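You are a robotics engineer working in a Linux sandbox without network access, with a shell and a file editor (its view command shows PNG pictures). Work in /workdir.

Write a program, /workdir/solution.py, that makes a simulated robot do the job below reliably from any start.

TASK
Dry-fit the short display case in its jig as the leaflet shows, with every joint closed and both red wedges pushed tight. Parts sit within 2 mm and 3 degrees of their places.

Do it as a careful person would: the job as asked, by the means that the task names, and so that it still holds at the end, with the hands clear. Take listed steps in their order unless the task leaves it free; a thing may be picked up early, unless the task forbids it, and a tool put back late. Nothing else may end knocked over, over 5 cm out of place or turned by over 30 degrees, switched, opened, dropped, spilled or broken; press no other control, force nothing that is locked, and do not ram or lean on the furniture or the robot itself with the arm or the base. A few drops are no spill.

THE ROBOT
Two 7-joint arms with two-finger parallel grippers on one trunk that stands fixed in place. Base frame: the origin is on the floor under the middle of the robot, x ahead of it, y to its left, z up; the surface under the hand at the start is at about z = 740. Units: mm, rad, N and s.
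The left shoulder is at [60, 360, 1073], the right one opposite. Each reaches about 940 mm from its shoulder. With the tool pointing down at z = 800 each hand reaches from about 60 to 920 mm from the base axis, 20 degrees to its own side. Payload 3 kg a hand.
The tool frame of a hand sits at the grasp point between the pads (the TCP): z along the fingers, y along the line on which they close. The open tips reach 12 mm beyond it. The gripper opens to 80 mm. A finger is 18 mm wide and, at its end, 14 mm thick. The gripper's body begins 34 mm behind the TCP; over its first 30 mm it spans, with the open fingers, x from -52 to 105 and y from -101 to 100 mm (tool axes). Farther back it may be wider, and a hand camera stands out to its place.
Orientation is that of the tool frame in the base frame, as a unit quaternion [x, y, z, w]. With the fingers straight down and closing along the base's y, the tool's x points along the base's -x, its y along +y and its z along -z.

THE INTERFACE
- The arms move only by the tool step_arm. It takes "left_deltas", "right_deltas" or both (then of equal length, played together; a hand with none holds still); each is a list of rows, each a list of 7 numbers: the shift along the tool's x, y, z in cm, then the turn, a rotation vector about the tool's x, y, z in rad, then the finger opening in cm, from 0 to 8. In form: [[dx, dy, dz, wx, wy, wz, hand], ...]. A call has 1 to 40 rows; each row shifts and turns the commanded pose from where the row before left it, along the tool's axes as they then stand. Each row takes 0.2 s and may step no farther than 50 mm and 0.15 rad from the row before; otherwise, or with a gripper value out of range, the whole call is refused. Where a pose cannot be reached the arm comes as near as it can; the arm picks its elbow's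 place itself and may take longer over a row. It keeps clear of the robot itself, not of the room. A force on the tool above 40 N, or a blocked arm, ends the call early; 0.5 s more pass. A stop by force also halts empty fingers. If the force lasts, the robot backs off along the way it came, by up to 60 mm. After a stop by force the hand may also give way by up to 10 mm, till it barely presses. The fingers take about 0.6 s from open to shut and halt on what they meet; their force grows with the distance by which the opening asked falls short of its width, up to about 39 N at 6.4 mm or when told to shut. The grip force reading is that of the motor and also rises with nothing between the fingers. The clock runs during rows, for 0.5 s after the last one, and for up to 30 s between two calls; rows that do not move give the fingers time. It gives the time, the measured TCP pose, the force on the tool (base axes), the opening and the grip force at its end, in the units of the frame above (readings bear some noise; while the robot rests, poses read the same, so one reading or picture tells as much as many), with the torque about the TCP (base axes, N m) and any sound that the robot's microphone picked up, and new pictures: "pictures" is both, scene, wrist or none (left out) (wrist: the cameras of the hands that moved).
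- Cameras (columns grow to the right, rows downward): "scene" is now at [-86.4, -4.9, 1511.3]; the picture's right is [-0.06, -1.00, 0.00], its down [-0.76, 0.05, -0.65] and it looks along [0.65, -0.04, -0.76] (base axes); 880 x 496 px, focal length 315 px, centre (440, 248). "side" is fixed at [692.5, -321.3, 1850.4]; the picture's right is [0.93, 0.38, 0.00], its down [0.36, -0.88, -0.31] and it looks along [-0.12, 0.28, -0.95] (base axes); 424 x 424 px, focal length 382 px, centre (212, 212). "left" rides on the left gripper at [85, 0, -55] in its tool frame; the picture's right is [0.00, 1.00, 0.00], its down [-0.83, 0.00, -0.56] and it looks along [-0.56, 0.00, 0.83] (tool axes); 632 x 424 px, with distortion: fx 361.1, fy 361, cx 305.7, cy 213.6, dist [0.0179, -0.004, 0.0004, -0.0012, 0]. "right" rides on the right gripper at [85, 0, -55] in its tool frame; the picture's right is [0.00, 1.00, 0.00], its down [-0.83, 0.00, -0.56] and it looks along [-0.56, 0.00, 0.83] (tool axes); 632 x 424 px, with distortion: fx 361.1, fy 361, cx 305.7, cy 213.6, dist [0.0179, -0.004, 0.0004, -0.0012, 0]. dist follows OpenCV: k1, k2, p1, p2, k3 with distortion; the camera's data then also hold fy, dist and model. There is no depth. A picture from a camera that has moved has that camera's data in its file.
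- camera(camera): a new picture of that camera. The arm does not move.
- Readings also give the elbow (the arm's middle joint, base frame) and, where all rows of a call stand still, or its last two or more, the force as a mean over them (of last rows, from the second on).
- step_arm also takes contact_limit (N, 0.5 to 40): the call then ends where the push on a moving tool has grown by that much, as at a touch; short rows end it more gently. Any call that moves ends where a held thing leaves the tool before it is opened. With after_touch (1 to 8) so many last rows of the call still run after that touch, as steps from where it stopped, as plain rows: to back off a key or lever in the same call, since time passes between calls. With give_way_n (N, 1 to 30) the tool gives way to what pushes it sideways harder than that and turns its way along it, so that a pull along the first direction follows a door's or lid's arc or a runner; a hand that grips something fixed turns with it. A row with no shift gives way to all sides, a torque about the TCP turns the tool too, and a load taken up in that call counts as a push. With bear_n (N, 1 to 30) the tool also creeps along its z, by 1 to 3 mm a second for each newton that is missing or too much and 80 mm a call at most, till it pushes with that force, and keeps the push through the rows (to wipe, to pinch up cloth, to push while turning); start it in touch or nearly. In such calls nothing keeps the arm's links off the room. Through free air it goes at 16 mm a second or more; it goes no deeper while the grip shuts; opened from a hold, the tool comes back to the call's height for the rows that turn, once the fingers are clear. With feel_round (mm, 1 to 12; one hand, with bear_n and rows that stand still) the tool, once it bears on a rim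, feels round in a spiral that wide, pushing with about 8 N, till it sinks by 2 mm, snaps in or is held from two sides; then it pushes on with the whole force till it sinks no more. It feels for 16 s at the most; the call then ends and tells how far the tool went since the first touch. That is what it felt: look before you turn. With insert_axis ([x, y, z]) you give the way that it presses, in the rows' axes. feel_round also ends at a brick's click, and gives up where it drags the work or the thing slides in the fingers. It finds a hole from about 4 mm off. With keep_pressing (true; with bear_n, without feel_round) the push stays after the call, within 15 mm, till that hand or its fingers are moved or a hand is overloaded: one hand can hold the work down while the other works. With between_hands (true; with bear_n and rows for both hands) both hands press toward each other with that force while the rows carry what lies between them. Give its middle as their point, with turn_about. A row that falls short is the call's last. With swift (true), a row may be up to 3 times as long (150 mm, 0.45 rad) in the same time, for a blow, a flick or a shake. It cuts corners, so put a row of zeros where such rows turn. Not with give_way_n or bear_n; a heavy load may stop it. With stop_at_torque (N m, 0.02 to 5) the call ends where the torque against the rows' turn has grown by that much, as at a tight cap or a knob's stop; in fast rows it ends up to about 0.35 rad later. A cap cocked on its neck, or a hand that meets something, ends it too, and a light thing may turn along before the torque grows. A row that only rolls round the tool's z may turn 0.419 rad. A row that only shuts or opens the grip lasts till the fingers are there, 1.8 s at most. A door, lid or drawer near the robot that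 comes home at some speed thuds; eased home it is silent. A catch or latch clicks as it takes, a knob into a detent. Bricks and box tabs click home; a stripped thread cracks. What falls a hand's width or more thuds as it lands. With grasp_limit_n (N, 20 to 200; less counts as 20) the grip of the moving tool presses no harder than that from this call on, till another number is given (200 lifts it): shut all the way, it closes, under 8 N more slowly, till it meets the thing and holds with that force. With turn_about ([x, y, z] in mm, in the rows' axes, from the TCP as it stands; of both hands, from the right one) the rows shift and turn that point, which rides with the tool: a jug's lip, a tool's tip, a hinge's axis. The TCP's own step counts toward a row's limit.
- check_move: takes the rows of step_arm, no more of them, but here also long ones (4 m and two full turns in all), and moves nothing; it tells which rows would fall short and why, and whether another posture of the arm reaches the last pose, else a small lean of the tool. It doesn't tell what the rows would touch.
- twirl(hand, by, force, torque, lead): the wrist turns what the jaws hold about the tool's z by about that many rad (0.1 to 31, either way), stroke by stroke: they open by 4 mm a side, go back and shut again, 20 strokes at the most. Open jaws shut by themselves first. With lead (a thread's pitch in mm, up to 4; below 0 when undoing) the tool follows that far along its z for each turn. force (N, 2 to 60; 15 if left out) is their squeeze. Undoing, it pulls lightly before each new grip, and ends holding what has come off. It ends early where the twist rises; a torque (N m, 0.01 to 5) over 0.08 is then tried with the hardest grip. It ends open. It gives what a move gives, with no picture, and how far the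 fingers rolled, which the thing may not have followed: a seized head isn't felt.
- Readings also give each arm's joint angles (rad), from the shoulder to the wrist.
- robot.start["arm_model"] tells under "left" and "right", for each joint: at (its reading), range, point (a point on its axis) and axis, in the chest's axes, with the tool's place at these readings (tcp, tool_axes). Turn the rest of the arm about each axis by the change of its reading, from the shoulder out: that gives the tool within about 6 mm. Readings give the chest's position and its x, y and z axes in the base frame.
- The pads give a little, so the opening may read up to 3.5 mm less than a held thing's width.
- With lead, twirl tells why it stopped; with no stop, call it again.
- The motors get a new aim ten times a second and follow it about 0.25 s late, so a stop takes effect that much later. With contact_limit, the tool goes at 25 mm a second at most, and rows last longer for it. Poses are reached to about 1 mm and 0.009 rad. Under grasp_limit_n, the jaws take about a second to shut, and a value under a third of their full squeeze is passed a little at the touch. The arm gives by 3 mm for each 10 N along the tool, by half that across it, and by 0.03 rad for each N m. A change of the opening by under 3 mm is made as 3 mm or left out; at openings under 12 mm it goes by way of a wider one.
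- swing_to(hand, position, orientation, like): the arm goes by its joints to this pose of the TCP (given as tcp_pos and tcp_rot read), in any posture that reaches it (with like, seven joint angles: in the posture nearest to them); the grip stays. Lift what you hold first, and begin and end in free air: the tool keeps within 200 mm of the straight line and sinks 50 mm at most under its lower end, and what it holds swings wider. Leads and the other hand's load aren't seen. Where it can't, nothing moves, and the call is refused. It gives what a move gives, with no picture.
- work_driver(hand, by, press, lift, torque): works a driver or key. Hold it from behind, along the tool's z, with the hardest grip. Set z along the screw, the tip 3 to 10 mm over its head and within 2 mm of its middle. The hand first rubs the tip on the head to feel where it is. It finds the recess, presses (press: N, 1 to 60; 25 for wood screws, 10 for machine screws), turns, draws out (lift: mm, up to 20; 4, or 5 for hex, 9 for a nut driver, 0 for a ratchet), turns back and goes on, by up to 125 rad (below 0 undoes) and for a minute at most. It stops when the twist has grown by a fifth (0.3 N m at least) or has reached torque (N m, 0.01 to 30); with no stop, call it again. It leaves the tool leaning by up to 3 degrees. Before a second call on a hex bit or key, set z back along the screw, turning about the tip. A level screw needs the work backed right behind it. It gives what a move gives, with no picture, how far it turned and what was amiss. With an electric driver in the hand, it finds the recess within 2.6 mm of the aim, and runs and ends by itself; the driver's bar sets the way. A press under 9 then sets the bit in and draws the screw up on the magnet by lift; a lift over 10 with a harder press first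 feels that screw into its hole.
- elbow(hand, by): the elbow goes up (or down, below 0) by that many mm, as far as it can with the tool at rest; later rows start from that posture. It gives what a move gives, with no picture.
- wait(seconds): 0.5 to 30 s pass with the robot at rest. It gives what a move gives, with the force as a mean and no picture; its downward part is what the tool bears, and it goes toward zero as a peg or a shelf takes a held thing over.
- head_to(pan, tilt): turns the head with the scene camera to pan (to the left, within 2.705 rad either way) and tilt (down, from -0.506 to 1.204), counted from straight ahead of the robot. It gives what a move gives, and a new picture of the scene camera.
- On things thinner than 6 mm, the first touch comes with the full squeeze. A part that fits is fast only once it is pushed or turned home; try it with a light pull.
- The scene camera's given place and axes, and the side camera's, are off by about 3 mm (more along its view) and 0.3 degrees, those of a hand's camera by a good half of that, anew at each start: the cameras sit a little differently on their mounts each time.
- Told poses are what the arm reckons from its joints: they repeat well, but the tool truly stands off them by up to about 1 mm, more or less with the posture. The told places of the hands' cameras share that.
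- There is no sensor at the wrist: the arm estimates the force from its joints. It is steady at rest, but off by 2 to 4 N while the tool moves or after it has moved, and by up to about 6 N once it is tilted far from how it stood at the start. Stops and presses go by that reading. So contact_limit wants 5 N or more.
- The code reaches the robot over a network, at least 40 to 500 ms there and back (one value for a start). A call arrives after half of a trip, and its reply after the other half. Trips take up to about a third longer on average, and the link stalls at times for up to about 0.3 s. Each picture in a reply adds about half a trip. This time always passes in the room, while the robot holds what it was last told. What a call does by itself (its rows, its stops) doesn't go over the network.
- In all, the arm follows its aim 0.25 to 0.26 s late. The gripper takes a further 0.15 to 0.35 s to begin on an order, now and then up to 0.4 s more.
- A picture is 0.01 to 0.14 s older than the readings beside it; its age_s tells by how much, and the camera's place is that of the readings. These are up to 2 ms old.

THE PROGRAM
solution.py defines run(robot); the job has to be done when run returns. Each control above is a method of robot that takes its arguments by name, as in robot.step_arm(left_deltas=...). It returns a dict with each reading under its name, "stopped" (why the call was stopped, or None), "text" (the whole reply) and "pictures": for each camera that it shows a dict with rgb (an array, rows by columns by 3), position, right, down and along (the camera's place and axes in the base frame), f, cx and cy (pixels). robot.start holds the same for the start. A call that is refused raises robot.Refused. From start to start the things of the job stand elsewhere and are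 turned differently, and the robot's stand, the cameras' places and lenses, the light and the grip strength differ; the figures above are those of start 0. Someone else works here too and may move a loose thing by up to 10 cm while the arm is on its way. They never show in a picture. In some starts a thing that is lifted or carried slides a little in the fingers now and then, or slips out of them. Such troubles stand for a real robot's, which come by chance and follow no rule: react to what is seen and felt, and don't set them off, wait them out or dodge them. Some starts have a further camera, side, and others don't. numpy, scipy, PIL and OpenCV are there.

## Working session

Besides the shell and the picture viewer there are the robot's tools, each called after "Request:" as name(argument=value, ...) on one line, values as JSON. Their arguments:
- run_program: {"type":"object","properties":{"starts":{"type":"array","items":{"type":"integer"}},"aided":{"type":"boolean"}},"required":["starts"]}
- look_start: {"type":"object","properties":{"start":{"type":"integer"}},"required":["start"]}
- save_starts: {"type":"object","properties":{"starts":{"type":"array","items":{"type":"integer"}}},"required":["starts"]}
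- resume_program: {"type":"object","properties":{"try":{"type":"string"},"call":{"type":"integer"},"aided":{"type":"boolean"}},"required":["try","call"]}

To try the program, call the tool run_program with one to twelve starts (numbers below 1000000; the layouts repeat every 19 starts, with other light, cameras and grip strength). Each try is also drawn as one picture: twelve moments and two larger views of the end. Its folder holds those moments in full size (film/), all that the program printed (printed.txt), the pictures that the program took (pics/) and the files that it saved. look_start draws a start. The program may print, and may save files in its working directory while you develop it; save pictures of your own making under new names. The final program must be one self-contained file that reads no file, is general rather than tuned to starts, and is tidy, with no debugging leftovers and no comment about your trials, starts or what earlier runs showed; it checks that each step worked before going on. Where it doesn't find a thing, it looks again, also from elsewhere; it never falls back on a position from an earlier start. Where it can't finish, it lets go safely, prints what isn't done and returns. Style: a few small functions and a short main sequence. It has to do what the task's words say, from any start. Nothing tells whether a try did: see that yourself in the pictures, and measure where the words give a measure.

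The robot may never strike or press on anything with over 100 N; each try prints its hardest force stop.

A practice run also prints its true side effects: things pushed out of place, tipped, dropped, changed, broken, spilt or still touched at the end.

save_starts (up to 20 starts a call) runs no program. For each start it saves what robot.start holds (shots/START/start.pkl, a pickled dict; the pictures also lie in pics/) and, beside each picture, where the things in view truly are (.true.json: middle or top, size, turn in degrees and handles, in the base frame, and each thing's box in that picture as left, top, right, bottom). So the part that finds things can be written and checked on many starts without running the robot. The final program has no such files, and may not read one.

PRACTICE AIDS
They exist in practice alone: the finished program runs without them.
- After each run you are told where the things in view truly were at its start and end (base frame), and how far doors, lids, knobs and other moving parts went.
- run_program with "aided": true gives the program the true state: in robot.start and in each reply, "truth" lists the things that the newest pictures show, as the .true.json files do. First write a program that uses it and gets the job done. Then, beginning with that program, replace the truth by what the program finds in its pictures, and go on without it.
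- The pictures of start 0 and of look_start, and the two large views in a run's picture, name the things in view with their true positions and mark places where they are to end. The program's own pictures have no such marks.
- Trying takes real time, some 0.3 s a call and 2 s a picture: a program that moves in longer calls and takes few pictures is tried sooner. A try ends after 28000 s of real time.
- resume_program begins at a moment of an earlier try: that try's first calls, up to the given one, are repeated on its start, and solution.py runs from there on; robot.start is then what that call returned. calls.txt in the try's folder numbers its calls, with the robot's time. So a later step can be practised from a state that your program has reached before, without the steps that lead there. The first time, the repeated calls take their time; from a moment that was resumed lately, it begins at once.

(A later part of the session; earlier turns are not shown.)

```bash
cd /workdir; cat src/c_find.py src/d_hand.py
```

```text
# ---------------------------------------------------------------- finding things

TABLE = 740.0
NEAR_RIGHT, FAR_LEFT = np.array([280, -650]), np.array([1080, 850])
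CELL = 2.0
LEVEL, ASKEW = spread(6, 0.7, 0.004, 0.1), spread(6, 6, 0.15, 0.1)

# A tint is red over green, green over blue and brightness, against the table's grey, with their leeways.
CHERRY = (0.47, 0.38, 0.13), (0.13, 0.15, 0.45)
WALNUT = (0.30, 0.19, -0.37), (0.13, 0.14, 0.45)
MAPLE = (0.09, 0.17, 0.65), (0.11, 0.11, 0.3)
RED = (0.96, 0.29, -0.26), (0.3, 0.25, 0.6)
GREY = (0.05, 0.10, 0.25), (0.12, 0.14, 0.6)
WHITE = (0.02, 0.03, 0.65), (0.12, 0.14, 0.42)

# The top face looked for: its tint and size, its height over the thing's foot, and that foot's over the table.
Look = namedtuple("Look", "count tint size top foot")
LOOKS = {
    "jig": Look(1, GREY, (116, 282), 6, 12),
    "side": Look(2, CHERRY, (320, 16), 52, 0),
    "end": Look(2, CHERRY, (160, 16), 52, 0),
    "board": Look(6, WALNUT, (139, 47), 5.2, 16),
    "wedge": Look(2, RED, (80, 40), 24, 0),
    "divider": Look(7, MAPLE, (139, 6), 39.8, 9),
}


def tinted(view, tint, shade=0.0):
    """For each pixel, from 0 to 1: how well it has this tint, in full light or in so much shade."""
    red, green, blue = cv2.split(np.log(view.image.clip(2) / view.mount.grey))
    wanted, leeway = np.float32(tint)
    error = cv2.merge([red - green, green - blue, (red + green + blue) / 3]) - wanted
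    error[..., 2] -= error[..., 2].clip(-shade, 0)
    return 1 / (1 + ((error / leeway) ** 2).sum(-1) ** 2)


def level_map(views, layers, corner, span, cell, nearness):
    """The mean of what a layer of each view shows of a level plane, with rows along x and columns along y."""
    shape = tuple(int(length / cell) for length in span)
    total, count = np.zeros((2, *shape), np.float32)
    for view, layer in zip(views, layers):
        warp = view.lens @ (inv(view.camera()) @ pose(*corner))[:3, [1, 0, 3]] * [cell, cell, 1]
        like, shown = (cv2.warpPerspective(np.float32(image), warp, shape[::-1], flags=cv2.WARP_INVERSE_MAP | 1)
                       for image in (layer, view.free))
        depth = np.add.outer(warp[2, 1] * np.arange(shape[0]), warp[2, 0] * np.arange(shape[1])) + warp[2, 2]
        weight = shown * (depth > 50) * (300 / depth.clip(50)) ** nearness
        total += weight * like
        count += weight
    return total / np.maximum(count, 1.5 if nearness == 1 else 1e-6)


def template(size, yaw):
    """Weights that sum to one over a turned rectangle and to minus one over a rim round it."""
    half = np.ceil((norm(size) / 2 + 14) / CELL)
    x, y = np.mgrid[-half:half + 1, -half:half + 1] * CELL
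    gap = np.maximum(abs(x * np.cos(yaw) + y * np.sin(yaw)) - size[0] / 2,
                     abs(y * np.cos(yaw) - x * np.sin(yaw)) - size[1] / 2)
    top, rim = gap < 0, (gap > 2) & (gap < 12)
    return np.float32(top / top.sum() - rim / rim.sum())


def candidates(views, look):
    """Poses at which such a thing seems to stand in its usual way, the likeliest first."""
    corner = np.r_[NEAR_RIGHT, TABLE + look.foot + look.top]
    like = level_map(views, [tinted(view, look.tint) for view in views], corner, FAR_LEFT - NEAR_RIGHT, CELL, 3)
    yaws = np.radians(np.arange(-90, 90, 3))
    scores = np.array([cv2.filter2D(like, -1, template(look.size, yaw), borderType=cv2.BORDER_CONSTANT)
                       for yaw in yaws])
    best = scores.max(0)
    peaks = np.argwhere((best >= cv2.dilate(best, np.ones((15, 15)))) & (best > 0.2))
    for row, column in sorted(peaks, key=lambda peak: -best[tuple(peak)])[:look.count + 12]:
        yield pose(*corner + [CELL * row, CELL * column, -look.top], yaws[scores[:, row, column].argmax()])


def clearest(views, body, count):
    """The views that show the most of a body, in the most detail."""
    def worth(view):
        local = apply(view.placed(body), body.shape.points)
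        return (view.shows(view.project(local)) / local[:, 2].clip(50) ** 2).sum()

    return sorted(views, key=worth, reverse=True)[:count]


def refit(views, body, others, slack=LEVEL):
    """Fit a body to the views, from where it is thought to be; gives its matches."""
    loose = [copy(view) for view in views]
    slack = {body: slack, **{view: spread(0.3, 0.3, 0.0005, 0.0005) for view in loose}}
    fit(loose, [body], others + [body], slack, (7, 5, 4, 3, 2, 2))
    return matches(loose, body, others + [body])


def best_fit(views, kind, poses, others, slack):
    """The thing that suits the views best, when fitted from each of these poses; gives it after its support."""
    bodies = [Body(kind, at) for at in poses]
    hits, body = max(((refit(views, body, others, slack), body) for body in bodies),
                     key=lambda entry: (entry[0] - 0.5).sum())
    body.score = support(hits)
    return support(hits), body


def overlap(body, other):
    """Whether a body's middle line runs through another body."""
    core = body.shape.middle + np.outer([-0.3, 0, 0.3], (body.shape.high - body.shape.low) * [1, 0, 0])
    return clearance(apply(body.pose, core), other.solids()).min() < 1


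def find(views, kind, known):
    """The things of a kind that stand in their usual way, apart from the known bodies."""
    found, turns = [], (0,) if kind in REVERSIBLE else (0, np.pi)
    for at in candidates(views, LOOKS[kind]):
        near = clearest(views, Body(kind, at), 4)
        for shifts in ([(0, 0)], product((-5, 0, 5), repeat=2)):
            if len(found) < LOOKS[kind].count and not any(overlap(Body(kind, at), other) for other in known + found):
                poses = [at @ pose(x, y, 0, turn) for (x, y), turn in product(shifts, turns)]
                score, body = best_fit(near, kind, poses, known + found, LEVEL)
                if score > (0.85 if len(poses) <= 2 else 0.72) and not any(overlap(body, other) for other in found):
                    found.append(body)
                elif score < 0.3:
                    break
    return found


def evidence(view, kind, known):
    """For each pixel: how much it speaks for one more part of this kind, or below zero against it."""
    def uncovered(kinds):
        return ~view.covered([solid for body in known if body.kind in kinds
                              for solid in apply(view.placed(body), body.shape.solids)], 3)

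    tint = LOOKS[kind].tint
    like = tinted(view, tint, 0.6)
    return (like * uncovered(["leaflet"] + [other for other, look in LOOKS.items() if look.tint is tint])
            - (1 - like) * uncovered(("side", "end", "divider", "leaflet")))


def hunt(views, kind, known, corner, span, cell):
    """The poses in which a part, however it lies, best fills the evidence over an area: a random search."""
    layers = [evidence(view, kind, known) for view in views]
    volume = np.stack([level_map(views, layers, np.r_[corner, height], span, cell, 1)
                       for height in np.arange(TABLE, TABLE + 125, cell)], -1)
    shape, random, count = SHAPES[kind], np.random.default_rng(), 4000
    points = shape.points[::len(shape.points) // 70] - shape.middle
    points = (points - np.sign(points)) / cell
    odds = volume.clip(1e-3).ravel().astype(float) ** 3
    places = np.column_stack(np.unravel_index(random.choice(len(odds), count, p=odds / odds.sum()), volume.shape)) * 1.0
    turns = Rotation.from_euler("xyz", random.uniform(-1, 1, (count, 3)) * [np.pi, 0.5, np.pi]).as_matrix()
    radii = (shape.high - shape.low)[[[1, 2], [0, 2], [0, 1]]].max(1) / 2
    for stride in (10, 6, 3, 1.5):
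        field, scores = ndimage.gaussian_filter(volume, stride / cell / 3), np.full(count, -np.inf)
        for _ in range(16):
            steps = random.normal(size=(count, 6)) * random.uniform(0, stride, (count, 1))
            moved, turned = places + steps[:, :3] / cell, turns @ Rotation.from_rotvec(steps[:, 3:] / radii).as_matrix()
            cells = (turned @ points.T + moved[..., None]).transpose(1, 0, 2)
            trial = ndimage.map_coordinates(field, cells, order=1, cval=-1).mean(1)
            better = trial > scores
            places[better], turns[better], scores[better] = moved[better], turned[better], trial[better]
        best = np.argsort(-scores)[:count // 2]
        places, turns, count = places[best], turns[best], len(best)
    poses = []
    for place, turn in zip(places, turns):
        at = pose(*np.r_[corner, TABLE] + place * cell)
        at[:3, :3] = turn
        if len(poses) < 5 and all(norm((at - other)[:3, 3]) + 25 * norm(abs(at[:3, :3].T @ other[:3, :3]) - np.eye(3)) > 6
                                  for other in poses):
            poses.append(at)
    return poses


def find_fallen(views, kind, known, place):
    """A part near a place, in whatever pose; None if the views do not bear one out."""
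    middle = pose(*-SHAPES[kind].middle)
    flips = [np.eye(4)] + [pose(yaw=np.pi), pose(pitch=np.pi), pose(roll=np.pi)] * (kind not in REVERSIBLE)
    poses = [at @ flip @ middle for at in hunt(views, kind, known, place - 220, (440, 440), CELL) for flip in flips]
    near = clearest(views, Body(kind, poses[0]), 6)
    _, body = best_fit(near, kind, poses, known, ASKEW)
    score, body = best_fit(near, kind, [body.pose @ pose(x) for x in (0, -5, 5)], known, ASKEW)
    if kind in REVERSIBLE and body.pose[2, 2] < 0:
        body.pose = body.pose @ inv(middle) @ pose(roll=np.pi) @ middle
    log("  fallen", kind, show(body.pose), round(score, 2))
    return body if score > 0.6 and not any(overlap(body, other) for other in known) else None


def rack_under(parts):
    """The rack in which these parts lie, side by side."""
    yaw = np.median([wrap(2 * yaw_of(part.pose)) / 2 for part in parts])
    return Body(parts[0].kind + " rack", pose(*np.mean([part.pose[:2, 3] for part in parts], 0), TABLE, yaw))


def calibrate(views, jig):
    """Find how the cameras sit on the hands, and the jig's exact place, from many views of the jig."""
    jig.pose = pose(*jig.pose[:2, 3], TABLE + 12, yaw_of(jig.pose))
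    slack = {jig: spread(5, 0.3, 0.0005, 0.03), **{view.mount: spread(2, 2, 0.004, 0.004) for view in views},
             **{view: spread(0.4, 0.4, 0.0007, 0.0007) for view in views}}
    fit(views, [jig], [jig], slack, (8, 6, 5, 4, 3, 2, 2, 2))


def find_leaflet(views, jig):
    """The leaflet's pose behind the jig: white inside its foot and flanks, and not white outside."""
    corners = SHAPES["leaflet"].solids[0]
    foot, up = (corners[0] + corners[4]) / 2, corners[3] - corners[0]
    border = ([(0, y, 0.02, 0) for y in np.linspace(-200, 200, 15)]
              + [(rise, 210 * side, 0, -6 * side) for rise in np.linspace(0.05, 0.65, 10) for side in (-1, 1)])
    pairs = np.array([[foot + (rise + sign * rise_in) * up + [0, y + sign * y_in, 0] for sign in (1, -1)]
                      for rise, y, rise_in, y_in in border])
    trials = [jig.pose @ pose(x, y, TABLE - jig.pose[2, 3], yaw) for x in range(110, 400, 6)
              for y in range(-150, 151, 6) for yaw in np.radians(range(-12, 13, 3))]
    points = np.array([apply(trial, pairs) for trial in trials], np.float32)
    score = 0
    for view in views:
        pixels = view.project(apply(np.float32(inv(view.camera())), points))
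        white = view.sample(pixels, np.where(view.free, tinted(view, WHITE), np.nan))
        score += np.nansum(white[:, :, 0, 0] - white[:, :, 1, 0], 1)
    return Body("leaflet", trials[np.argmax(score)])

# ---------------------------------------------------------------- the hands

DOWN = np.diag([-1.0, 1.0, -1.0, 1.0])
TIP = 12.5


def tool_pose(x, y, z, yaw=0.0, pitch=0.0):
    """Fingers down; with yaw 0 the camera is on the robot's side, and pitch makes it look steeper."""
    return pose(x, y, z, yaw, pitch) @ DOWN


def raised(at, height):
    return pose(z=height) @ at


@lru_cache(None)
def gripper(opening):
    """The gripper's body and fingers in the tool frame."""
    return Shape([box(-52, 105, -101, 101, -110, -34), *finger_solids(opening)], 5)


class Hand:
    def __init__(self, robot, name):
        self.robot, self.name = robot, name
        self.side = 1 if name == "left" else -1
        self.shoulder = np.add(robot.start["chest position"], robot.start["arm_model"][name]["point"][0])
        self.drift, self.lag = np.eye(4), np.zeros(3)
        self.opening, self.load = 80.0, None
        self.read(robot.start)
        self.aim = self.told.copy()
        self.mount = Mount(inv(self.told) @ camera_pose(robot.start["pictures"][name]))

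    def read(self, reply):
        turn = Rotation.from_quat(reply[self.name + "_tcp_rot"]).as_rotvec()
        self.told = from_twist(np.r_[reply[self.name + "_tcp_pos"], turn])
        self.width = reply[self.name + "_gripper_width"]
        self.force = np.array(reply[self.name + "_wrist_force"])
        self.reply = reply

    def where(self):
        """The tool's pose, with the drift between the arm's reckoning and the jig taken out."""
        return inv(self.drift) @ self.told

    def bearing(self, at):
        return np.arctan2(*(at[:3, 3] - self.shoulder)[1::-1])

    def roll(self, at):
        """How far the wrist's last joint is from the middle of its range with the tool at this pose."""
        return wrap(yaw_of(at) - self.bearing(at) + self.side * np.pi / 4)

    def spare(self, at):
        """How much farther the arm could stretch with the tool at this pose."""
        flange = at[:3, 3] - 207 * at[:3, 2] - self.shoulder
        along = flange @ at[:3, 2]
        return 719 - np.hypot(norm(flange - along * at[:3, 2]) - 88, along)

    def drawn_in(self, at):
        """This pose, or one nearer to the shoulder if it is hard to reach."""
        while self.spare(at) < 12:
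            at = pose(*(self.shoulder - at[:3, 3])[:2] * 0.01) @ at
        return at

    def path(self, start, goal, step):
        """Poses that lead from one to another, with the wrist rolling the way that its range allows."""
        turn = self.roll(goal) + self.bearing(goal) - self.roll(start) - self.bearing(start)
        tilt = to_twist(inv(pose(yaw=turn) @ start) @ goal)[3:]
        shift = goal[:3, 3] - start[:3, 3]
        count = int(np.ceil(max(norm(shift) / step, (abs(turn) + norm(tilt)) / min(0.14, step / 60), 1)))
        for share in np.arange(1, count + 1) / count:
            at = pose(yaw=share * turn) @ start @ from_twist(np.r_[0, 0, 0, share * tilt])
            at[:3, 3] = start[:3, 3] + share * shift
            yield at

    def row(self, at):
        """The row that takes the aim to this pose, in the whole tenths of a mm that the robot keeps."""
        twist = to_twist(inv(self.aim) @ at)
        twist = np.r_[twist[:3].round(1), twist[3:].round(4)]
        self.aim = self.aim @ from_twist(twist)
        return [*map(float, (twist * [0.1, 0.1, 0.1, 1, 1, 1]).round(4)), self.opening / 10]

    def move(self, *goals, step=35.0, rest=0, **options):
        """Go through these poses; tells whether the arm got there without a stop."""
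        rows = [self.row(at) for goal in goals for at in self.path(self.aim, pose(*self.lag) @ self.drift @ goal, step)]
        rows += [[0.0] * 6 + [self.opening / 10]] * rest
        for first in range(0, len(rows), 40):
            self.read(self.robot.step_arm(**{self.name + "_deltas": rows[first:first + 40]}, **options))
            stopped = self.reply["stopped"] or "out of reach" in self.reply["text"]
            if stopped:
                log("  STOP", (self.reply["stopped"] or " ".join(l for l in self.reply["text"].split("\n") if "reach" in l))[:110], self.force, self.told[:3, 3])
                self.aim = self.told.copy()
            if self.load and ("left the tool" in self.reply["text"] or not self.holding(self.load)):
                self.load = None
                raise Trouble(f"a part slipped out of the {self.name} hand")
            if stopped:
                return False
        return True

    def go(self, *goals, step=35.0):
        """A move through free air, after which the aim is drawn toward what the arm tells."""
        self.lag = np.zeros(3)
        if not self.move(*goals, step=step, rest=1):
            raise Trouble(f"the {self.name} arm stopped on its way: {self.reply['stopped'] or 'out of reach'}")
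        if abs(self.reply[self.name + "_joint angles"][2]) > 0.7: log("  joints", self.name, np.array(self.reply[self.name + "_joint angles"]), self.told[:3, 3], self.told[:3, 2])
        self.aim = self.aim @ from_twist(0.25 * to_twist(inv(self.aim) @ self.told))

    def steer(self, goals, axes):
        """Slide through poses; after each, aim ahead by what friction holds the tool back along these axes."""
        for goal in goals:
            if not self.move(goal, step=2, rest=1, contact_limit=15):
                return False
            log("    steer", (self.where() - goal)[:3, 3], self.force)
            self.lag = (self.lag + 0.7 * (goal - self.where())[:3, 3] * axes).clip(-2, 2)
        return True

    def grip(self, opening):
        self.opening, self.load = float(opening), None
        self.move(rest=3)

    def holding(self, width):
        return abs(self.width - width) < 0.12 * width + 1.5

    def look(self):
        reply = self.robot.camera(camera=self.name)
        view = View(reply["pictures"][self.name], self.mount, self.width, self.told[:3, 3])
        view.pose = inv(self.drift) @ view.told
        return view
```

```bash
cd /workdir; cat src/e_plan.py
```

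```text
# ---------------------------------------------------------------- choosing a grasp

# Width across the pads and the play to open with; the pads' line in the part's frame; and the choices of
# height, of place along the part, of pitch in the pads, and of tipping or twisting the part as they close.
Grip = namedtuple("Grip", "width play line heights offsets pitches tips twists")
LEANS = np.radians([0, -10, 10, -20, 20, -26, 26])
TIPS = np.radians([0, -6, 6, -12, 12, -17, 17, -22, 22])
GRIPS = {
    "side": Grip(16, 10, pose(), (43, 50), (0, -36, 36, -72, 72), LEANS[:5], TIPS, (0,)),
    "end": Grip(16, 10, pose(), (43, 50), (0, -30, 30), LEANS[:5], TIPS, (0,)),
    "board": Grip(47.6, 10, pose(), (14.3,), (-64, 64), (0,), (0,), (0,)),
    "wedge": Grip(38, 10, pose(y=2.8, yaw=-0.07), (23, 29), (0, -18, 18), np.r_[LEANS[:5], -0.52, 0.52], TIPS[:5],
                  (0, -0.25, 0.25, -0.5, 0.5)),
    "divider": Grip(5.8, 8, pose(), (34,), (0, -20, 20, -40, 40), LEANS[:5], (0,), (0,)),
}

EASY, DEAR, HOPELESS = 45, 70, 1000

# The tool's pose in a part's frame as it is held and as it is picked, the face of the part that is down,
# the width between the pads and the opening to pick it with.
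Way = namedtuple("Way", "hold pick face width opening cost")
Grasp = namedtuple("Grasp", "hand part way goal cost")


def section(kind, face):
    """The width and height of a part that lies on one of its four long faces, of which 0 is its proper foot."""
    return (GRIPS[kind].width, SHAPES[kind].high[2])[::-1 if face % 2 else 1]


def sole(kind, face):
    """The middle of that face in the part's frame, with z into the part."""
    middle = GRIPS[kind].line @ pose(z=SHAPES[kind].high[2] / 2)
    return middle @ pose(roll=face * QUARTER) @ pose(z=-section(kind, face)[1] / 2)


def uprightness(part, face=0):
    return (part.pose @ sole(part.kind, face))[2, 2]


def ways_of(grip, kind, face):
    """The ways to hold a part between the pads that a grip's choices give."""
    ways, top = [], section(kind, face)[1]
    for height, offset, pitch, tip, twist, turn in product(*grip[3:], (0, np.pi)):
        hold = grip.line @ tool_pose(offset, 0, height, turn, pitch)
        depth, slant = top - height + TIP, grip.width / 2 * abs(np.tan(tip))
        pivot = grip.line @ pose(offset, 0, top - depth / 2)
        rise = max(slant - (top - depth / 2) * (1 - np.cos(tip)), 0)
        pick = pivot @ pose(z=rise, yaw=twist, roll=tip) @ inv(pivot) @ hold
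        opening = grip.width / np.cos(tip) / np.cos(twist) + depth * abs(np.tan(tip)) + 22 * abs(np.tan(twist))
        cost = height - grip.heights[0] + 0.4 * abs(offset) + 100 * abs(pitch) + 120 * abs(tip) + 80 * abs(twist)
        if depth - slant - rise > 2.5:
            ways += [Way(pose(yaw=flip) @ hold, pick, face, grip.width, round(opening + grip.play), cost)
                     for flip in ((0, np.pi) if kind in REVERSIBLE and not face else (0,))]
    return ways


@lru_cache(None)
def holds(kind):
    """The ways to hold a part for fitting it."""
    return ways_of(GRIPS[kind], kind, 0)


@lru_cache(None)
def rescue_holds(kind, face):
    """The ways to hold a part that has fallen on this face, some of them with little play."""
    (width, top), far = section(kind, face), min(SHAPES[kind].high[0] - 7, 56)
    low = max(top - 9, 14.3)
    grip = Grip(width, 10, sole(kind, face), (low, low + 1.2, low + 6, top + 8.5),
                far * np.array([0, -0.5, 0.5, -1, 1]), LEANS, TIPS[:5], (0,))
    ways = ways_of(grip, kind, face)
    return ways + [way._replace(opening=way.opening - 6, cost=way.cost + 20) for way in ways]


def gap(shape, at, bodies, least=10.0):
    """The distance between a shape at this pose and the bodies, where it is under the least one given."""
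    points = apply(at, shape.points)
    low, high = points.min(0) - least, points.max(0) + least
    for body in bodies:
        solids = body.solids()
        if (solids.min((0, 1)) < high).all() and (solids.max((0, 1)) > low).all():
            least = min(least, clearance(points, solids).min(),
                        clearance(apply(inv(at) @ body.pose, body.shape.points[::5]), shape.solids).min())
    return least


def room(opening, at, bodies):
    """How far the gripper keeps from the bodies and the table."""
    shape = gripper(opening)
    height = apply(at, shape.solids)[..., 2].min() - TABLE + 0.6
    return gap(shape, at, bodies, min(height, 10)) if height > 0 else height


def strain(hand, at, spare):
    """A cost for working near the arm's limits, and an endless one beyond them."""
    left, roll = hand.spare(at) - spare, np.degrees(abs(hand.roll(at)))
    return np.inf if left < 0 or roll > 155 or at[2, 2] > -0.65 else max(30 - left, 0) + max(roll - 100, 0) / 3


def can_pick(part, way, others):
    """Whether the gripper has room round a part."""
    return (clearance(apply(inv(way.hold), part.shape.points), gripper(way.opening).solids[:1]).min() > 2
            and room(way.opening, part.pose @ way.pick, others) > 2)


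def can_put(way, goal, others):
    """Whether the gripper has room to let a part go at a pose."""
    return room(round(way.width + 8), goal @ way.hold, others) > 0.5


def plan(hands, parts, ways, goal, bodies, dearest=HOPELESS):
    """The cheapest grasp that brings one of the parts to a pose, or just lifts it, if there is any."""
    options = []
    for hand, part, way in product(hands, parts, [way for way in ways if way.cost < dearest]):
        cost = way.cost + strain(hand, part.pose @ way.pick, 6)
        if cost < dearest and goal is not None:
            cost += strain(hand, goal @ way.hold, 14)
            cost += 3 * abs(yaw_of(goal @ way.hold)) + 0.01 * norm((part.pose - goal)[:2, 3])
        if cost < dearest:
            options.append(Grasp(hand, part, way, goal, cost))
    for grasp in sorted(options, key=price):
        others = [body for body in bodies if body is not grasp.part]
        if can_pick(grasp.part, grasp.way, others) and (goal is None or can_put(grasp.way, goal, others)):
            return grasp
    return None


def price(grasp):
    return grasp.cost if grasp else HOPELESS


def half_taken(kind, way):
    """The half of a part's length, 1 or -1, to which the gripper's body keeps; 0 if it is over the middle."""
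    along = apply(inv(GRIPS[kind].line) @ way.hold, gripper(0).solids[0])[:, 0]
    return int(along.min() > 0.5) - int(along.max() < -0.5)


def taking_way(kind, given):
    """The way for the other hand to take a held part by its free half, a quarter turn nearer to upright."""
    face = 1 if given.face == 2 else 0
    on_table = pose(z=TABLE) @ inv(sole(kind, face))
    return next(way for way in sorted(rescue_holds(kind, face), key=price)
                if half_taken(kind, way) == -half_taken(kind, given) and can_put(way, on_table, []))


def spots(part, face, others, area):
    """Free places to stand a part on this face within an area of the table, the least changed first."""
    def cells(points):
        return ((points[..., :2] - NEAR_RIGHT) / CELL).round().astype(np.int32).clip(0, np.array(free.shape) - 1)

    free = np.zeros(((FAR_LEFT - NEAR_RIGHT) / CELL).astype(int), np.uint8)
    cv2.fillConvexPoly(free, cv2.convexHull(cells(area)[:, ::-1].copy()), 1)
    for solid in [solid for body in others for solid in body.solids()]:
        cv2.fillConvexPoly(free, cv2.convexHull(cells(solid)[:, ::-1].copy()), 0)
    free = ndimage.distance_transform_edt(np.pad(free[1:-1, 1:-1], 1)) * CELL > section(part.kind, face)[0] / 2 + 12
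    near, found = part.pose @ sole(part.kind, face), []
    places = near[:2, 3] + np.mgrid[-500:501:25, -700:701:25].reshape(2, -1).T
    for turn in np.radians(range(-165, 181, 15)):
        middle_line = apply(pose(yaw=yaw_of(near) + turn), np.outer(np.linspace(-1, 1, 17), [part.shape.high[0], 0, 0]))
        fits = free[tuple(cells(places[:, None] + middle_line[:, :2]).T)].all(0)
        found += [(norm(place - near[:2, 3]) + 70 * abs(turn), *place, turn) for place in places[fits]]
    for _, x, y, turn in sorted(found):
        yield pose(x, y, TABLE, yaw_of(near) + turn) @ inv(sole(part.kind, face))


def removal(hands, part, suits, bodies, area):
    """A grasp that takes a part to the nearest free place that suits."""
    others = [body for body in bodies if body is not part]
    standing = [body for body in others if not body.foreseen]
    lift = plan(hands, [part], holds(part.kind), None, standing)
    if lift is None:
        return None
    ways = [way for way in holds(part.kind) if way.cost < lift.cost + 25
            and min(strain(hand, part.pose @ way.pick, 6) for hand in hands) < np.inf and can_pick(part, way, standing)]
    for spot in spots(part, 0, others, area):
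        grasp = plan(hands, [part], ways, spot, standing, lift.cost + 25)
        if grasp and suits(Body(part.kind, spot), others):
            return grasp
    return None


def rearrangement(hands, wanted, goal, bodies, area):
    """The easiest move of a loose part that helps to fetch one of the wanted parts: of itself or of one in its way."""
    ways, standing = holds(wanted[0].kind), [body for body in bodies if not body.foreseen]

    def handy(moved, others):
        return plan(hands, [moved], ways, goal, [body for body in others if not body.foreseen], EASY)

    def aside(moved, others):
        return (gap(moved.shape, moved.pose, wanted, 110) >= 110
                and plan(hands, [moved], holds(moved.kind), None, others, EASY))

    lift = price(plan(hands, wanted, ways, None, standing))
    moves = [removal(hands, part, handy, bodies, area) for part in wanted if part.kind not in REVERSIBLE]
    for part in standing if lift > EASY else ():
        if part.kind in ("side", "end", "wedge") and not part.fitted and gap(part.shape, part.pose, wanted, 110) < 110:
            if part not in wanted and price(plan(hands, wanted, ways, None, [body for body in standing if body is not part])) < lift - 15:
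                moves.append(removal(hands, part, aside, bodies, area))
    return min(moves, key=price, default=None)
```

```bash
cd /workdir; cat src/f_bench.py
```

```text
# ---------------------------------------------------------------- the bench

CLEAR = TABLE + 76
CRUISE = 865.0


class Bench:
    """The two hands and all that is known of the things on the table."""

    def __init__(self, robot):
        self.hands = [Hand(robot, "left"), Hand(robot, "right")]
        self.busy = list(self.hands)
        self.jig = self.leaflet = self.handled = None
        self.parts, self.racks = [], []
        self.outlooks = cycle([(0, 0, 0), (30, -50, -40), (-30, 40, -40)])

    def bodies(self):
        return [self.jig, self.leaflet] + self.parts

    def obstacles(self):
        return self.bodies() + self.racks

    def loose(self, *kinds):
        return [part for part in self.parts if not part.fitted and part.kind in (kinds or GRIPS)]

    def fitted(self, *kinds):
        """The parts that are in the jig, in the order in which they came."""
        return [part for part in self.parts if part.fitted and part.kind in (kinds or GRIPS)]

    def at(self, *place, **turn):
        """A pose given in the jig's frame."""
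        return self.jig.pose @ pose(*place, **turn)

    def in_jig(self, part):
        return inv(self.jig.pose) @ part.pose

    def place(self, part):
        return self.in_jig(part)[:2, 3]

    def frame_to_come(self):
        return [Body("side", self.at(72, 0, 0, -QUARTER), True), Body("end", self.at(0, 152), True),
                Body("end", self.at(0, -152), True)]

    def area(self):
        """The outline of the bench top round the jig."""
        return apply(self.jig.pose, box(-185, 420, -600, 600, 0, 0))

    def travel(self, hand, goal):
        """Bring the tool to a pose over the tops of the things, with the other hand out of the way."""
        for other in self.busy:
            if other is not hand:
                other.go(*self.way(other, tool_pose(380, other.side * 520, 1080)), step=48)
        self.busy = [hand]
        hand.go(*self.way(hand, goal))

    def way(self, hand, goal):
        """Poses that lead up, back from the leaflet, across and down again."""
        start, level, swing = inv(hand.drift) @ hand.aim, CRUISE, 150
        for part in self.parts:
            if part.hand is hand:
                corners = apply(part.pose, part.shape.solids)
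                level = CLEAR + max(TIP, *[-(corners @ at[2, :3]).min() for at in (start, goal)])
                swing = max(swing, norm(corners, axis=-1).max() + 10)
        high = [hand.drawn_in(raised(at, max(level - at[2, 3], 0))) for at in (start, goal)]
        if self.leaflet is None or norm(to_twist(inv(start) @ goal) * [1, 1, 0, 300, 300, 300]) < 60:
            return [*high, goal]
        limit = self.leaflet.pose[0, 3] - swing
        back = [pose(min(limit + max(at[2, 3] - CRUISE, 0) / 2 - at[0, 3], 0)) @ at for at in high]
        return [high[0], *back, high[1], goal]

    def photograph(self, hand, poses):
        views = []
        hand.drift, hand.opening = np.eye(4), 80.0
        for at in poses:
            self.travel(hand, hand.drawn_in(at))
            views.append(hand.look())
        return views

    def scan(self):
        """Pictures of the whole table, each time from other places."""
        views, shift = [], pose(*next(self.outlooks))
        for hand, lanes in zip(self.hands, ((100, 350, 600), (20, -190, -420))):
            taken = self.photograph(hand, [shift @ tool_pose(480, y, 1060, 0, 0.35) for y in lanes[::-1]]
                                    + [shift @ tool_pose(680, y, 1060, 0, 0.1) for y in lanes])
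            hand.mount.grey = np.median(np.concatenate([view.image[view.free][::7] for view in taken]), 0)
            views += taken
        return views

    def circle(self, place):
        """Pictures of a place from all round."""
        centre = pose(*place, TABLE + 180)
        hand = min(self.hands, key=lambda hand: norm(hand.shoulder[:2] - place))
        ahead = hand.bearing(centre) - hand.side * np.pi / 4
        poses = [hand.drawn_in(centre @ pose(yaw=ahead + turn) @ tool_pose(back, 0, 0, 0, pitch)) for turn, back, pitch in
                 ((-2.4, -45, 0), (-1.2, -45, 0), (0, -45, 0), (0, 45, 0.5), (1.2, -45, 0), (2.4, -45, 0))]
        return self.photograph(hand, [at for at in poses if room(80, at, [self.leaflet]) > 9 and abs(hand.roll(at)) < 2.8])

    def find_jig(self, views):
        """Find the jig and the leaflet, and set the cameras right on the jig; gives the views taken for it."""
        found = find(views, "jig", [])
        if not found:
            raise Trouble("the jig was not found")
        self.jig, close = found[0], []
        self.leaflet = find_leaflet(views, self.jig)
        for hand in self.hands[::-1]:
            close += self.photograph(hand, [self.jig.pose @ tool_pose(*place) for place in (
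                (-10, 0, 210, -hand.side * QUARTER, 0.35), (-70, 0, 150, 0, 0), (-10, 0, 210, 0, 0.55))])
        calibrate(views + close, self.jig)
        return close

    def seek(self, views, kind):
        """Search for one more part of a kind, first where one was last handled; tells whether it is found."""
        areas = [(NEAR_RIGHT, FAR_LEFT - NEAR_RIGHT)]
        if self.handled and self.handled.kind == kind:
            areas.insert(0, (self.handled.pose[:2, 3] - 200, (400, 400)))
        for corner, span in areas:
            place = hunt(views, kind, self.bodies(), corner, span, 5)[0][:2, 3]
            log("  seek", kind, place)
            views += self.circle(place)
            part = find_fallen(views, kind, self.bodies(), place)
            if part:
                self.parts.append(part)
                return True
        return False

    def unmoved(self, views, part):
        trial = Body(part.kind, part.pose)
        hits = refit(clearest(views, part, 4), trial, [body for body in self.bodies() if body is not part])
        moved = norm(apply(trial.pose, part.shape.solids) - part.solids(), axis=-1).max()
        if support(hits) < 0.75 or moved > 1.5: log("  unmoved?", part.kind, show(part.pose), round(support(hits), 2), round(moved, 1))
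        return support(hits) > 0.6 and moved < 3

    def survey(self):
        """Find all the parts that are not in the jig yet."""
        views = self.scan()
        if self.jig is None:
            views += self.find_jig(views)
            for kind in GRIPS:
                self.parts += find(views, kind, self.bodies())
        else:
            self.parts = [part for part in self.parts if part.fitted or part is not self.handled]
            self.parts = [part for part in self.parts if part.fitted or self.unmoved(views, part)]
        for kind in GRIPS:
            while len(self.loose(kind) + self.fitted(kind)) < LOOKS[kind].count:
                if not self.seek(views, kind):
                    raise Trouble(f"a {kind} was not found")
        self.racks = self.racks or [rack_under(self.loose(kind)) for kind in REVERSIBLE]
        self.handled = None

    def anchor(self, hand, parts=()):
        """Look at the jig to take out the arm's drift and to measure these parts in it; gives the view."""
        view = hand.look()
        self.measure([view], parts)
        hand.drift = view.told @ inv(view.pose)
        log("anchor", tw(inv(view.told) @ view.pose))
        return view

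    def measure(self, views, parts):
        slack = {**{part: spread(3, 0.5, 0.005, 0.02) for part in parts},
                 **{view: spread(0.5, 0.5, 0.0008, 0.0008) for view in views}}
        fit(views, [self.jig] + self.fitted(), self.bodies(), slack, (7, 5, 4, 3, 2, 2))
        for part in parts:
            if part.kind in ("board", "wedge") and len(parts) == 1:
                was, results = part.pose, []
                for shift in (0, -4, 4, -8, 8):
                    part.pose = was @ pose(shift)
                    fit(views, [part], self.bodies(), {part: slack[part]}, (6, 4, 2))
                    results.append(((matches(views, part, self.bodies()) - 0.5).sum() - 0.3 * abs(shift), part.pose))
                part.pose = max(results, key=lambda result: result[0])[1]
        for part in parts: log("  measured", part.kind, show(self.in_jig(part)), round(support(matches(views, part, self.bodies())), 2))

    def inspect(self, hand, parts):
        """Measure where these fitted parts are now."""
        y = np.mean([self.place(part)[1] for part in parts]).clip(-100, 100)
        self.measure(self.photograph(hand, [self.jig.pose @ tool_pose(10, y + shift, 200, 0, 0.45)
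                                            for shift in (-55, 55)]), parts)


# ---------------------------------------------------------------- handling parts

def upended(slack, way):
    """A spread that is meant for an upright part, for one that is held in this way."""
    return np.array(slack)[[0, 2, 1, 3, 5, 4] if way.face % 2 else slice(None)]


def sight(bench, grasp):
    """Look at a loose part from above its grasp; gives the tool's pose for that grasp."""
    part, was = grasp.part, grasp.part.pose
    views = bench.photograph(grasp.hand, [raised(was @ grasp.way.pick @ pose(20), 105)])
    score = support(refit(views, part, [body for body in bench.bodies() if body is not part], upended(LEVEL, grasp.way)))
    log("sight", describe(grasp), show(part.pose), round(score, 2), "moved", tw(inv(was) @ part.pose))
    if score < 0.55:
        raise Trouble(f"the {part.kind} is no longer where it was")
    return part.pose @ grasp.way.pick


def take(hand, part, way, at, outward):
    """Come to a grasp from 60 mm outward of it and grip; gives the part's pose in the hand."""
    hand.go(pose(*60 * outward) @ at, step=10)
    if not hand.move(at, step=5, rest=1, contact_limit=8):
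        raise Trouble(f"the fingers met something on their way to the {part.kind}")
    hand.grip(0)
    log("  gripped", hand.width, hand.force, tw(inv(at) @ hand.told))
    if not hand.holding(way.width):
        hand.grip(way.opening)
        raise Trouble(f"the {part.kind} was not between the fingers")
    hand.load = way.width
    return from_twist(to_twist(inv(hand.told) @ at) * [1, 0, 1, 0, 1, 0]) @ inv(way.hold)


def pick(bench, grasp):
    """Grip a part and lift it."""
    hand, part, way = grasp[:3]
    bench.handled = part
    at, outward = sight(bench, grasp), (part.pose @ sole(part.kind, way.face))[:3, 2]
    hand.opening = way.opening
    hand.go(hand.drawn_in(pose(*90 * outward) @ at), step=10)
    part.pose, part.hand, part.way = take(hand, part, way, at, outward), hand, way
    hand.go(raised(at, 25), step=8)


def held_at(part):
    return part.hand.where() @ part.pose


def carry(bench, part, goal):
    """Bring a held part over a pose, and measure there how it sits in the hand."""
    lowest = apply(goal, part.shape.solids)[..., 2].min()
    bench.travel(part.hand, raised(goal, CLEAR - lowest) @ inv(part.pose))


def gauge(view, part):
    """Measure how a part sits in the hand; where it is not found as it was, it has slid."""
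    was = part.pose
    kept = [pose(0, y) for y in (-1.2, 0, 1.2)], [0.6, 1, 0.5, 0.005, 0.003, 0.006]
    slid = [pose(x, 0, z, pitch=pitch) for x, z, pitch in product((-4, 0, 4), (0, 4), (-0.06, 0, 0.06))], [4, 1, 4, 0.005, 0.06, 0.006]
    for starts, slack in (kept, slid):
        results = []
        for start in starts:
            part.pose = start @ was
            fit([view], [part], [part], {part: upended(slack, part.way)}, (8, 6, 5, 4, 3, 2, 2))
            results.append((support(matches([view], part, [part])), part.pose))
        score, part.pose = max(results, key=lambda result: result[0])
        log("  gauge", round(score, 2), tw(part.pose @ inv(was)), show(part.pose))
        if score > 0.75:
            return
    part.pose = was


def lead(part, *goals, **options):
    """Move a held part through these poses; gives how far it ends from the last, in the base's axes."""
    ok = part.hand.move(*[goal @ inv(part.pose) for goal in goals], rest=1, **options)
    log("  lead", ok, (held_at(part) - goals[-1])[:3, 3], tw(inv(goals[-1]) @ held_at(part)).split(" ", 3)[3], part.hand.force)
    return (held_at(part) - goals[-1])[:3, 3]


def steer(part, goals, axes):
    return part.hand.steer([goal @ inv(part.pose) for goal in goals], axes)


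def lower(part, at):
    """Lower a held part toward this pose till it touches; gives how much too high it then is."""
    lead(part, raised(at, 4), step=5, contact_limit=8)
    return lead(part, raised(at, -2.5), step=1.5, contact_limit=12)[2] - 2.5


def set_down(part, at):
    """Stand a held part at this pose, and correct its height in the hand by that touch."""
    high = lower(part, at)
    if abs(high) > 3:
        raise Trouble(f"the {part.kind} did not come down where it should")
    part.pose = inv(part.hand.where()) @ raised(held_at(part), -high)


def let_go(bench, part, fitted=True):
    hand = part.hand
    part.pose, part.hand, part.fitted = held_at(part), None, fitted
    bench.parts.append(bench.parts.pop(bench.parts.index(part)))
    hand.grip(round(part.way.width + 8))
    hand.go(raised(hand.where(), 35), step=10)
    return hand


def put_aside(bench, part, at):
    carry(bench, part, at)
    gauge(part.hand.look(), part)
    lower(part, at)
    let_go(bench, part, False)


def stow(bench, part):
    """Stand a held part on the nearest free place of the table from which it is easily had again."""
    hand, way = part.hand, part.way
    others = [body for body in bench.obstacles() if body is not part]
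    ways = [way for way in rescue_holds(part.kind, way.face) if half_taken(part.kind, way)] if way.face else holds(part.kind)
    for at in spots(Body(part.kind, held_at(part)), way.face, others, bench.area()):
        if strain(hand, at @ way.hold, 20) < 30 and room(round(way.width + 8), at @ way.hold, others) > 2:
            if plan(bench.hands, [Body(part.kind, at)], ways, None, others, min(map(price, ways)) + 25):
                log("stow", part.kind, show(at))
                return put_aside(bench, part, at)
    raise Trouble(f"there is no room for the {part.kind}")


def hand_over(bench, part):
    """Pass a part to the other hand, which takes it a quarter turn nearer to upright; the hands meet in a V."""
    giver, way = part.hand, taking_way(part.kind, part.way)
    taker = next(hand for hand in bench.hands if hand is not giver)
    given, taken = part.way.hold[:3, 2], way.hold[:3, 2]
    up, left = (vector / norm(vector) for vector in (-given - taken, giver.side * (taken - given)))
    at = pose(min(600, bench.leaflet.pose[0, 3] - 170), 0, 890)
    at[:3, :3] = np.cross(left, up), left, up
    bench.travel(giver, at @ pose(*-part.shape.middle) @ inv(part.pose))
    gauge(giver.look(), part)
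    taker.drift, taker.opening, grasp = np.eye(4), round(way.width + 18), held_at(part) @ way.hold
    bench.busy = [giver, taker]
    taker.go(grasp @ pose(z=-170), grasp @ pose(z=-90))
    held = take(taker, part, way, grasp, -grasp[:3, 2])
    giver.grip(round(part.way.width + 18))
    part.pose, part.hand, part.way = held, taker, way
    giver.go(giver.where() @ pose(z=-60), giver.where() @ pose(z=-150), step=15)


def rescue(bench, part):
    """Take a stray part and stand it upright on the table; if need be, only lay it where there is more room."""
    ways = [way for face in range(4) if uprightness(part, face) > 0.55 for way in rescue_holds(part.kind, face)]
    righting = [way for way in ways if way.face == 0 or half_taken(part.kind, way)]
    grasp = (plan(bench.hands, [part], righting, None, bench.obstacles(), 100)
             or plan(bench.hands, [part], ways, None, bench.obstacles()))
    if grasp is None:
        bench.handled = part
        raise Trouble(f"the {part.kind} cannot be gripped")
    log("rescue", part.kind, "face", grasp.way.face, half_taken(part.kind, grasp.way))
    pick(bench, grasp)
    while part.way.face and half_taken(part.kind, part.way):
        hand_over(bench, part)
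    stow(bench, part)


def first_side(bench, goal):
    """Of the two sides, the one to take first so that the other can still be had later."""
    def dearness(order):
        first, second = order
        later = [body for body in bench.obstacles() if body is not first and body.kind != "end"] + bench.frame_to_come()
        return (price(plan(bench.hands, [first], holds("side"), goal, bench.obstacles()))
                + 1.5 * price(plan(bench.hands, [second], holds("side"), bench.at(-97, 0, 0, QUARTER), later)))

    return min(permutations(bench.loose("side")), key=dearness)[0]


def strays(bench):
    """The loose parts that have fallen over or lie on the jig or on other parts, the highest first."""
    def astray(part):
        others = [body for body in bench.bodies() if body is not part and body is not bench.leaflet]
        return uprightness(part) < 0.997 or (part.pose[2, 3] > TABLE + 3 and gap(part.shape, part.pose, others) < 2)

    return sorted(filter(astray, bench.loose()), key=lambda part: -apply(part.pose, part.shape.middle)[2])


def choose(bench, kind, goal):
    """A grasp that brings a loose part to this pose; None if something had to be moved first."""
    astray = strays(bench)
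    parts = astray[:1] or bench.loose(kind)
    if kind == "side" and len(parts) == 2:
        parts = [first_side(bench, goal)]
    usable = len(astray) < 2 and parts[0].kind == kind and uprightness(parts[0]) > 0.9
    grasp = plan(bench.hands, parts, holds(kind), goal, bench.obstacles()) if usable else None
    if price(grasp) < DEAR:
        return grasp
    move = None if astray else rearrangement(bench.hands, parts, goal, bench.obstacles() + bench.frame_to_come(), bench.area())
    if price(move) < price(grasp):
        log("relocate", describe(move), "to", show(move.goal))
        pick(bench, move)
        put_aside(bench, move.part, move.goal)
    elif astray or grasp is None:
        rescue(bench, parts[0])
    else:
        return grasp


def fetch(bench, kind, goal):
    """Pick up a loose part that can be brought to this pose, and hold it over that."""
    for _ in range(8):
        grasp = choose(bench, kind, goal)
        if grasp:
            pick(bench, grasp)
            carry(bench, grasp.part, goal)
            gauge(bench.anchor(grasp.hand), grasp.part)
            return grasp.part
    raise Trouble(f"no {kind} can be brought to its place")


def push(bench, part, touch, axis, target, force, opening=0.0):
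    """Push a part in the jig along an axis, till it is at the target or resists with this force; tells which.

    The touch is the tool's pose as it meets the part, counted from the part's place in the jig's axes.
    """
    def tool(along):
        return bench.at(*np.where(np.arange(2) == axis, along, place)) @ touch

    place, flat = bench.place(part), [part] * (part.kind in ("board", "wedge"))
    hand = min(bench.hands, key=lambda hand: strain(hand, tool(target), 10) + 30 * (hand not in bench.busy))
    hand.opening = opening
    bench.travel(hand, raised(tool(place[axis] - 3.5), 75))
    bench.anchor(hand, flat)
    place = bench.place(part)
    start = tool(place[axis] - 3.5)
    hand.go(raised(start, 55 - touch[2, 3] / 2))
    if not hand.move(start, step=5, rest=1, contact_limit=8):
        raise Trouble(f"the fingers met something beside the {part.kind}")
    slowly = target - 4 - force / 1.2
    free = slowly < place[axis] or hand.move(tool(slowly), step=3.5, contact_limit=8)
    free = hand.move(tool(target), step=1, rest=1, contact_limit=force) and free
    reached = (inv(bench.jig.pose) @ hand.where() @ inv(touch))[axis, 3]
    log("  push", part.kind, axis, free, round(place[axis], 2), "->", round(reached, 2), "of", round(target, 2), hand.force, hand.name)
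    hand.go(tool(reached - 4), raised(tool(reached - 4), 75), step=12)
    if flat:
        part.pose = tool(max(reached, place[axis])) @ inv(tool(place[axis])) @ part.pose
        bench.anchor(hand, flat)
    return not free or target - reached > force / 8


def free_hands(bench):
    """Lift the hands, and stand what one of them still holds on the table."""
    for part in [part for part in bench.parts if part.hand and not part.hand.load]:
        part.pose, part.hand = held_at(part), None
    for hand in sorted(bench.busy, key=lambda hand: bool(hand.load)):
        if not hand.load:
            hand.go(hand.drawn_in(raised(hand.where() @ pose(z=-30), max(CRUISE - hand.where()[2, 3], 0))), step=15)
    for part in [part for part in bench.parts if part.hand]:
        stow(bench, part)


def recover(bench):
    """Free the hands and look for the loose parts anew."""
    free_hands(bench)
    bench.survey()
```

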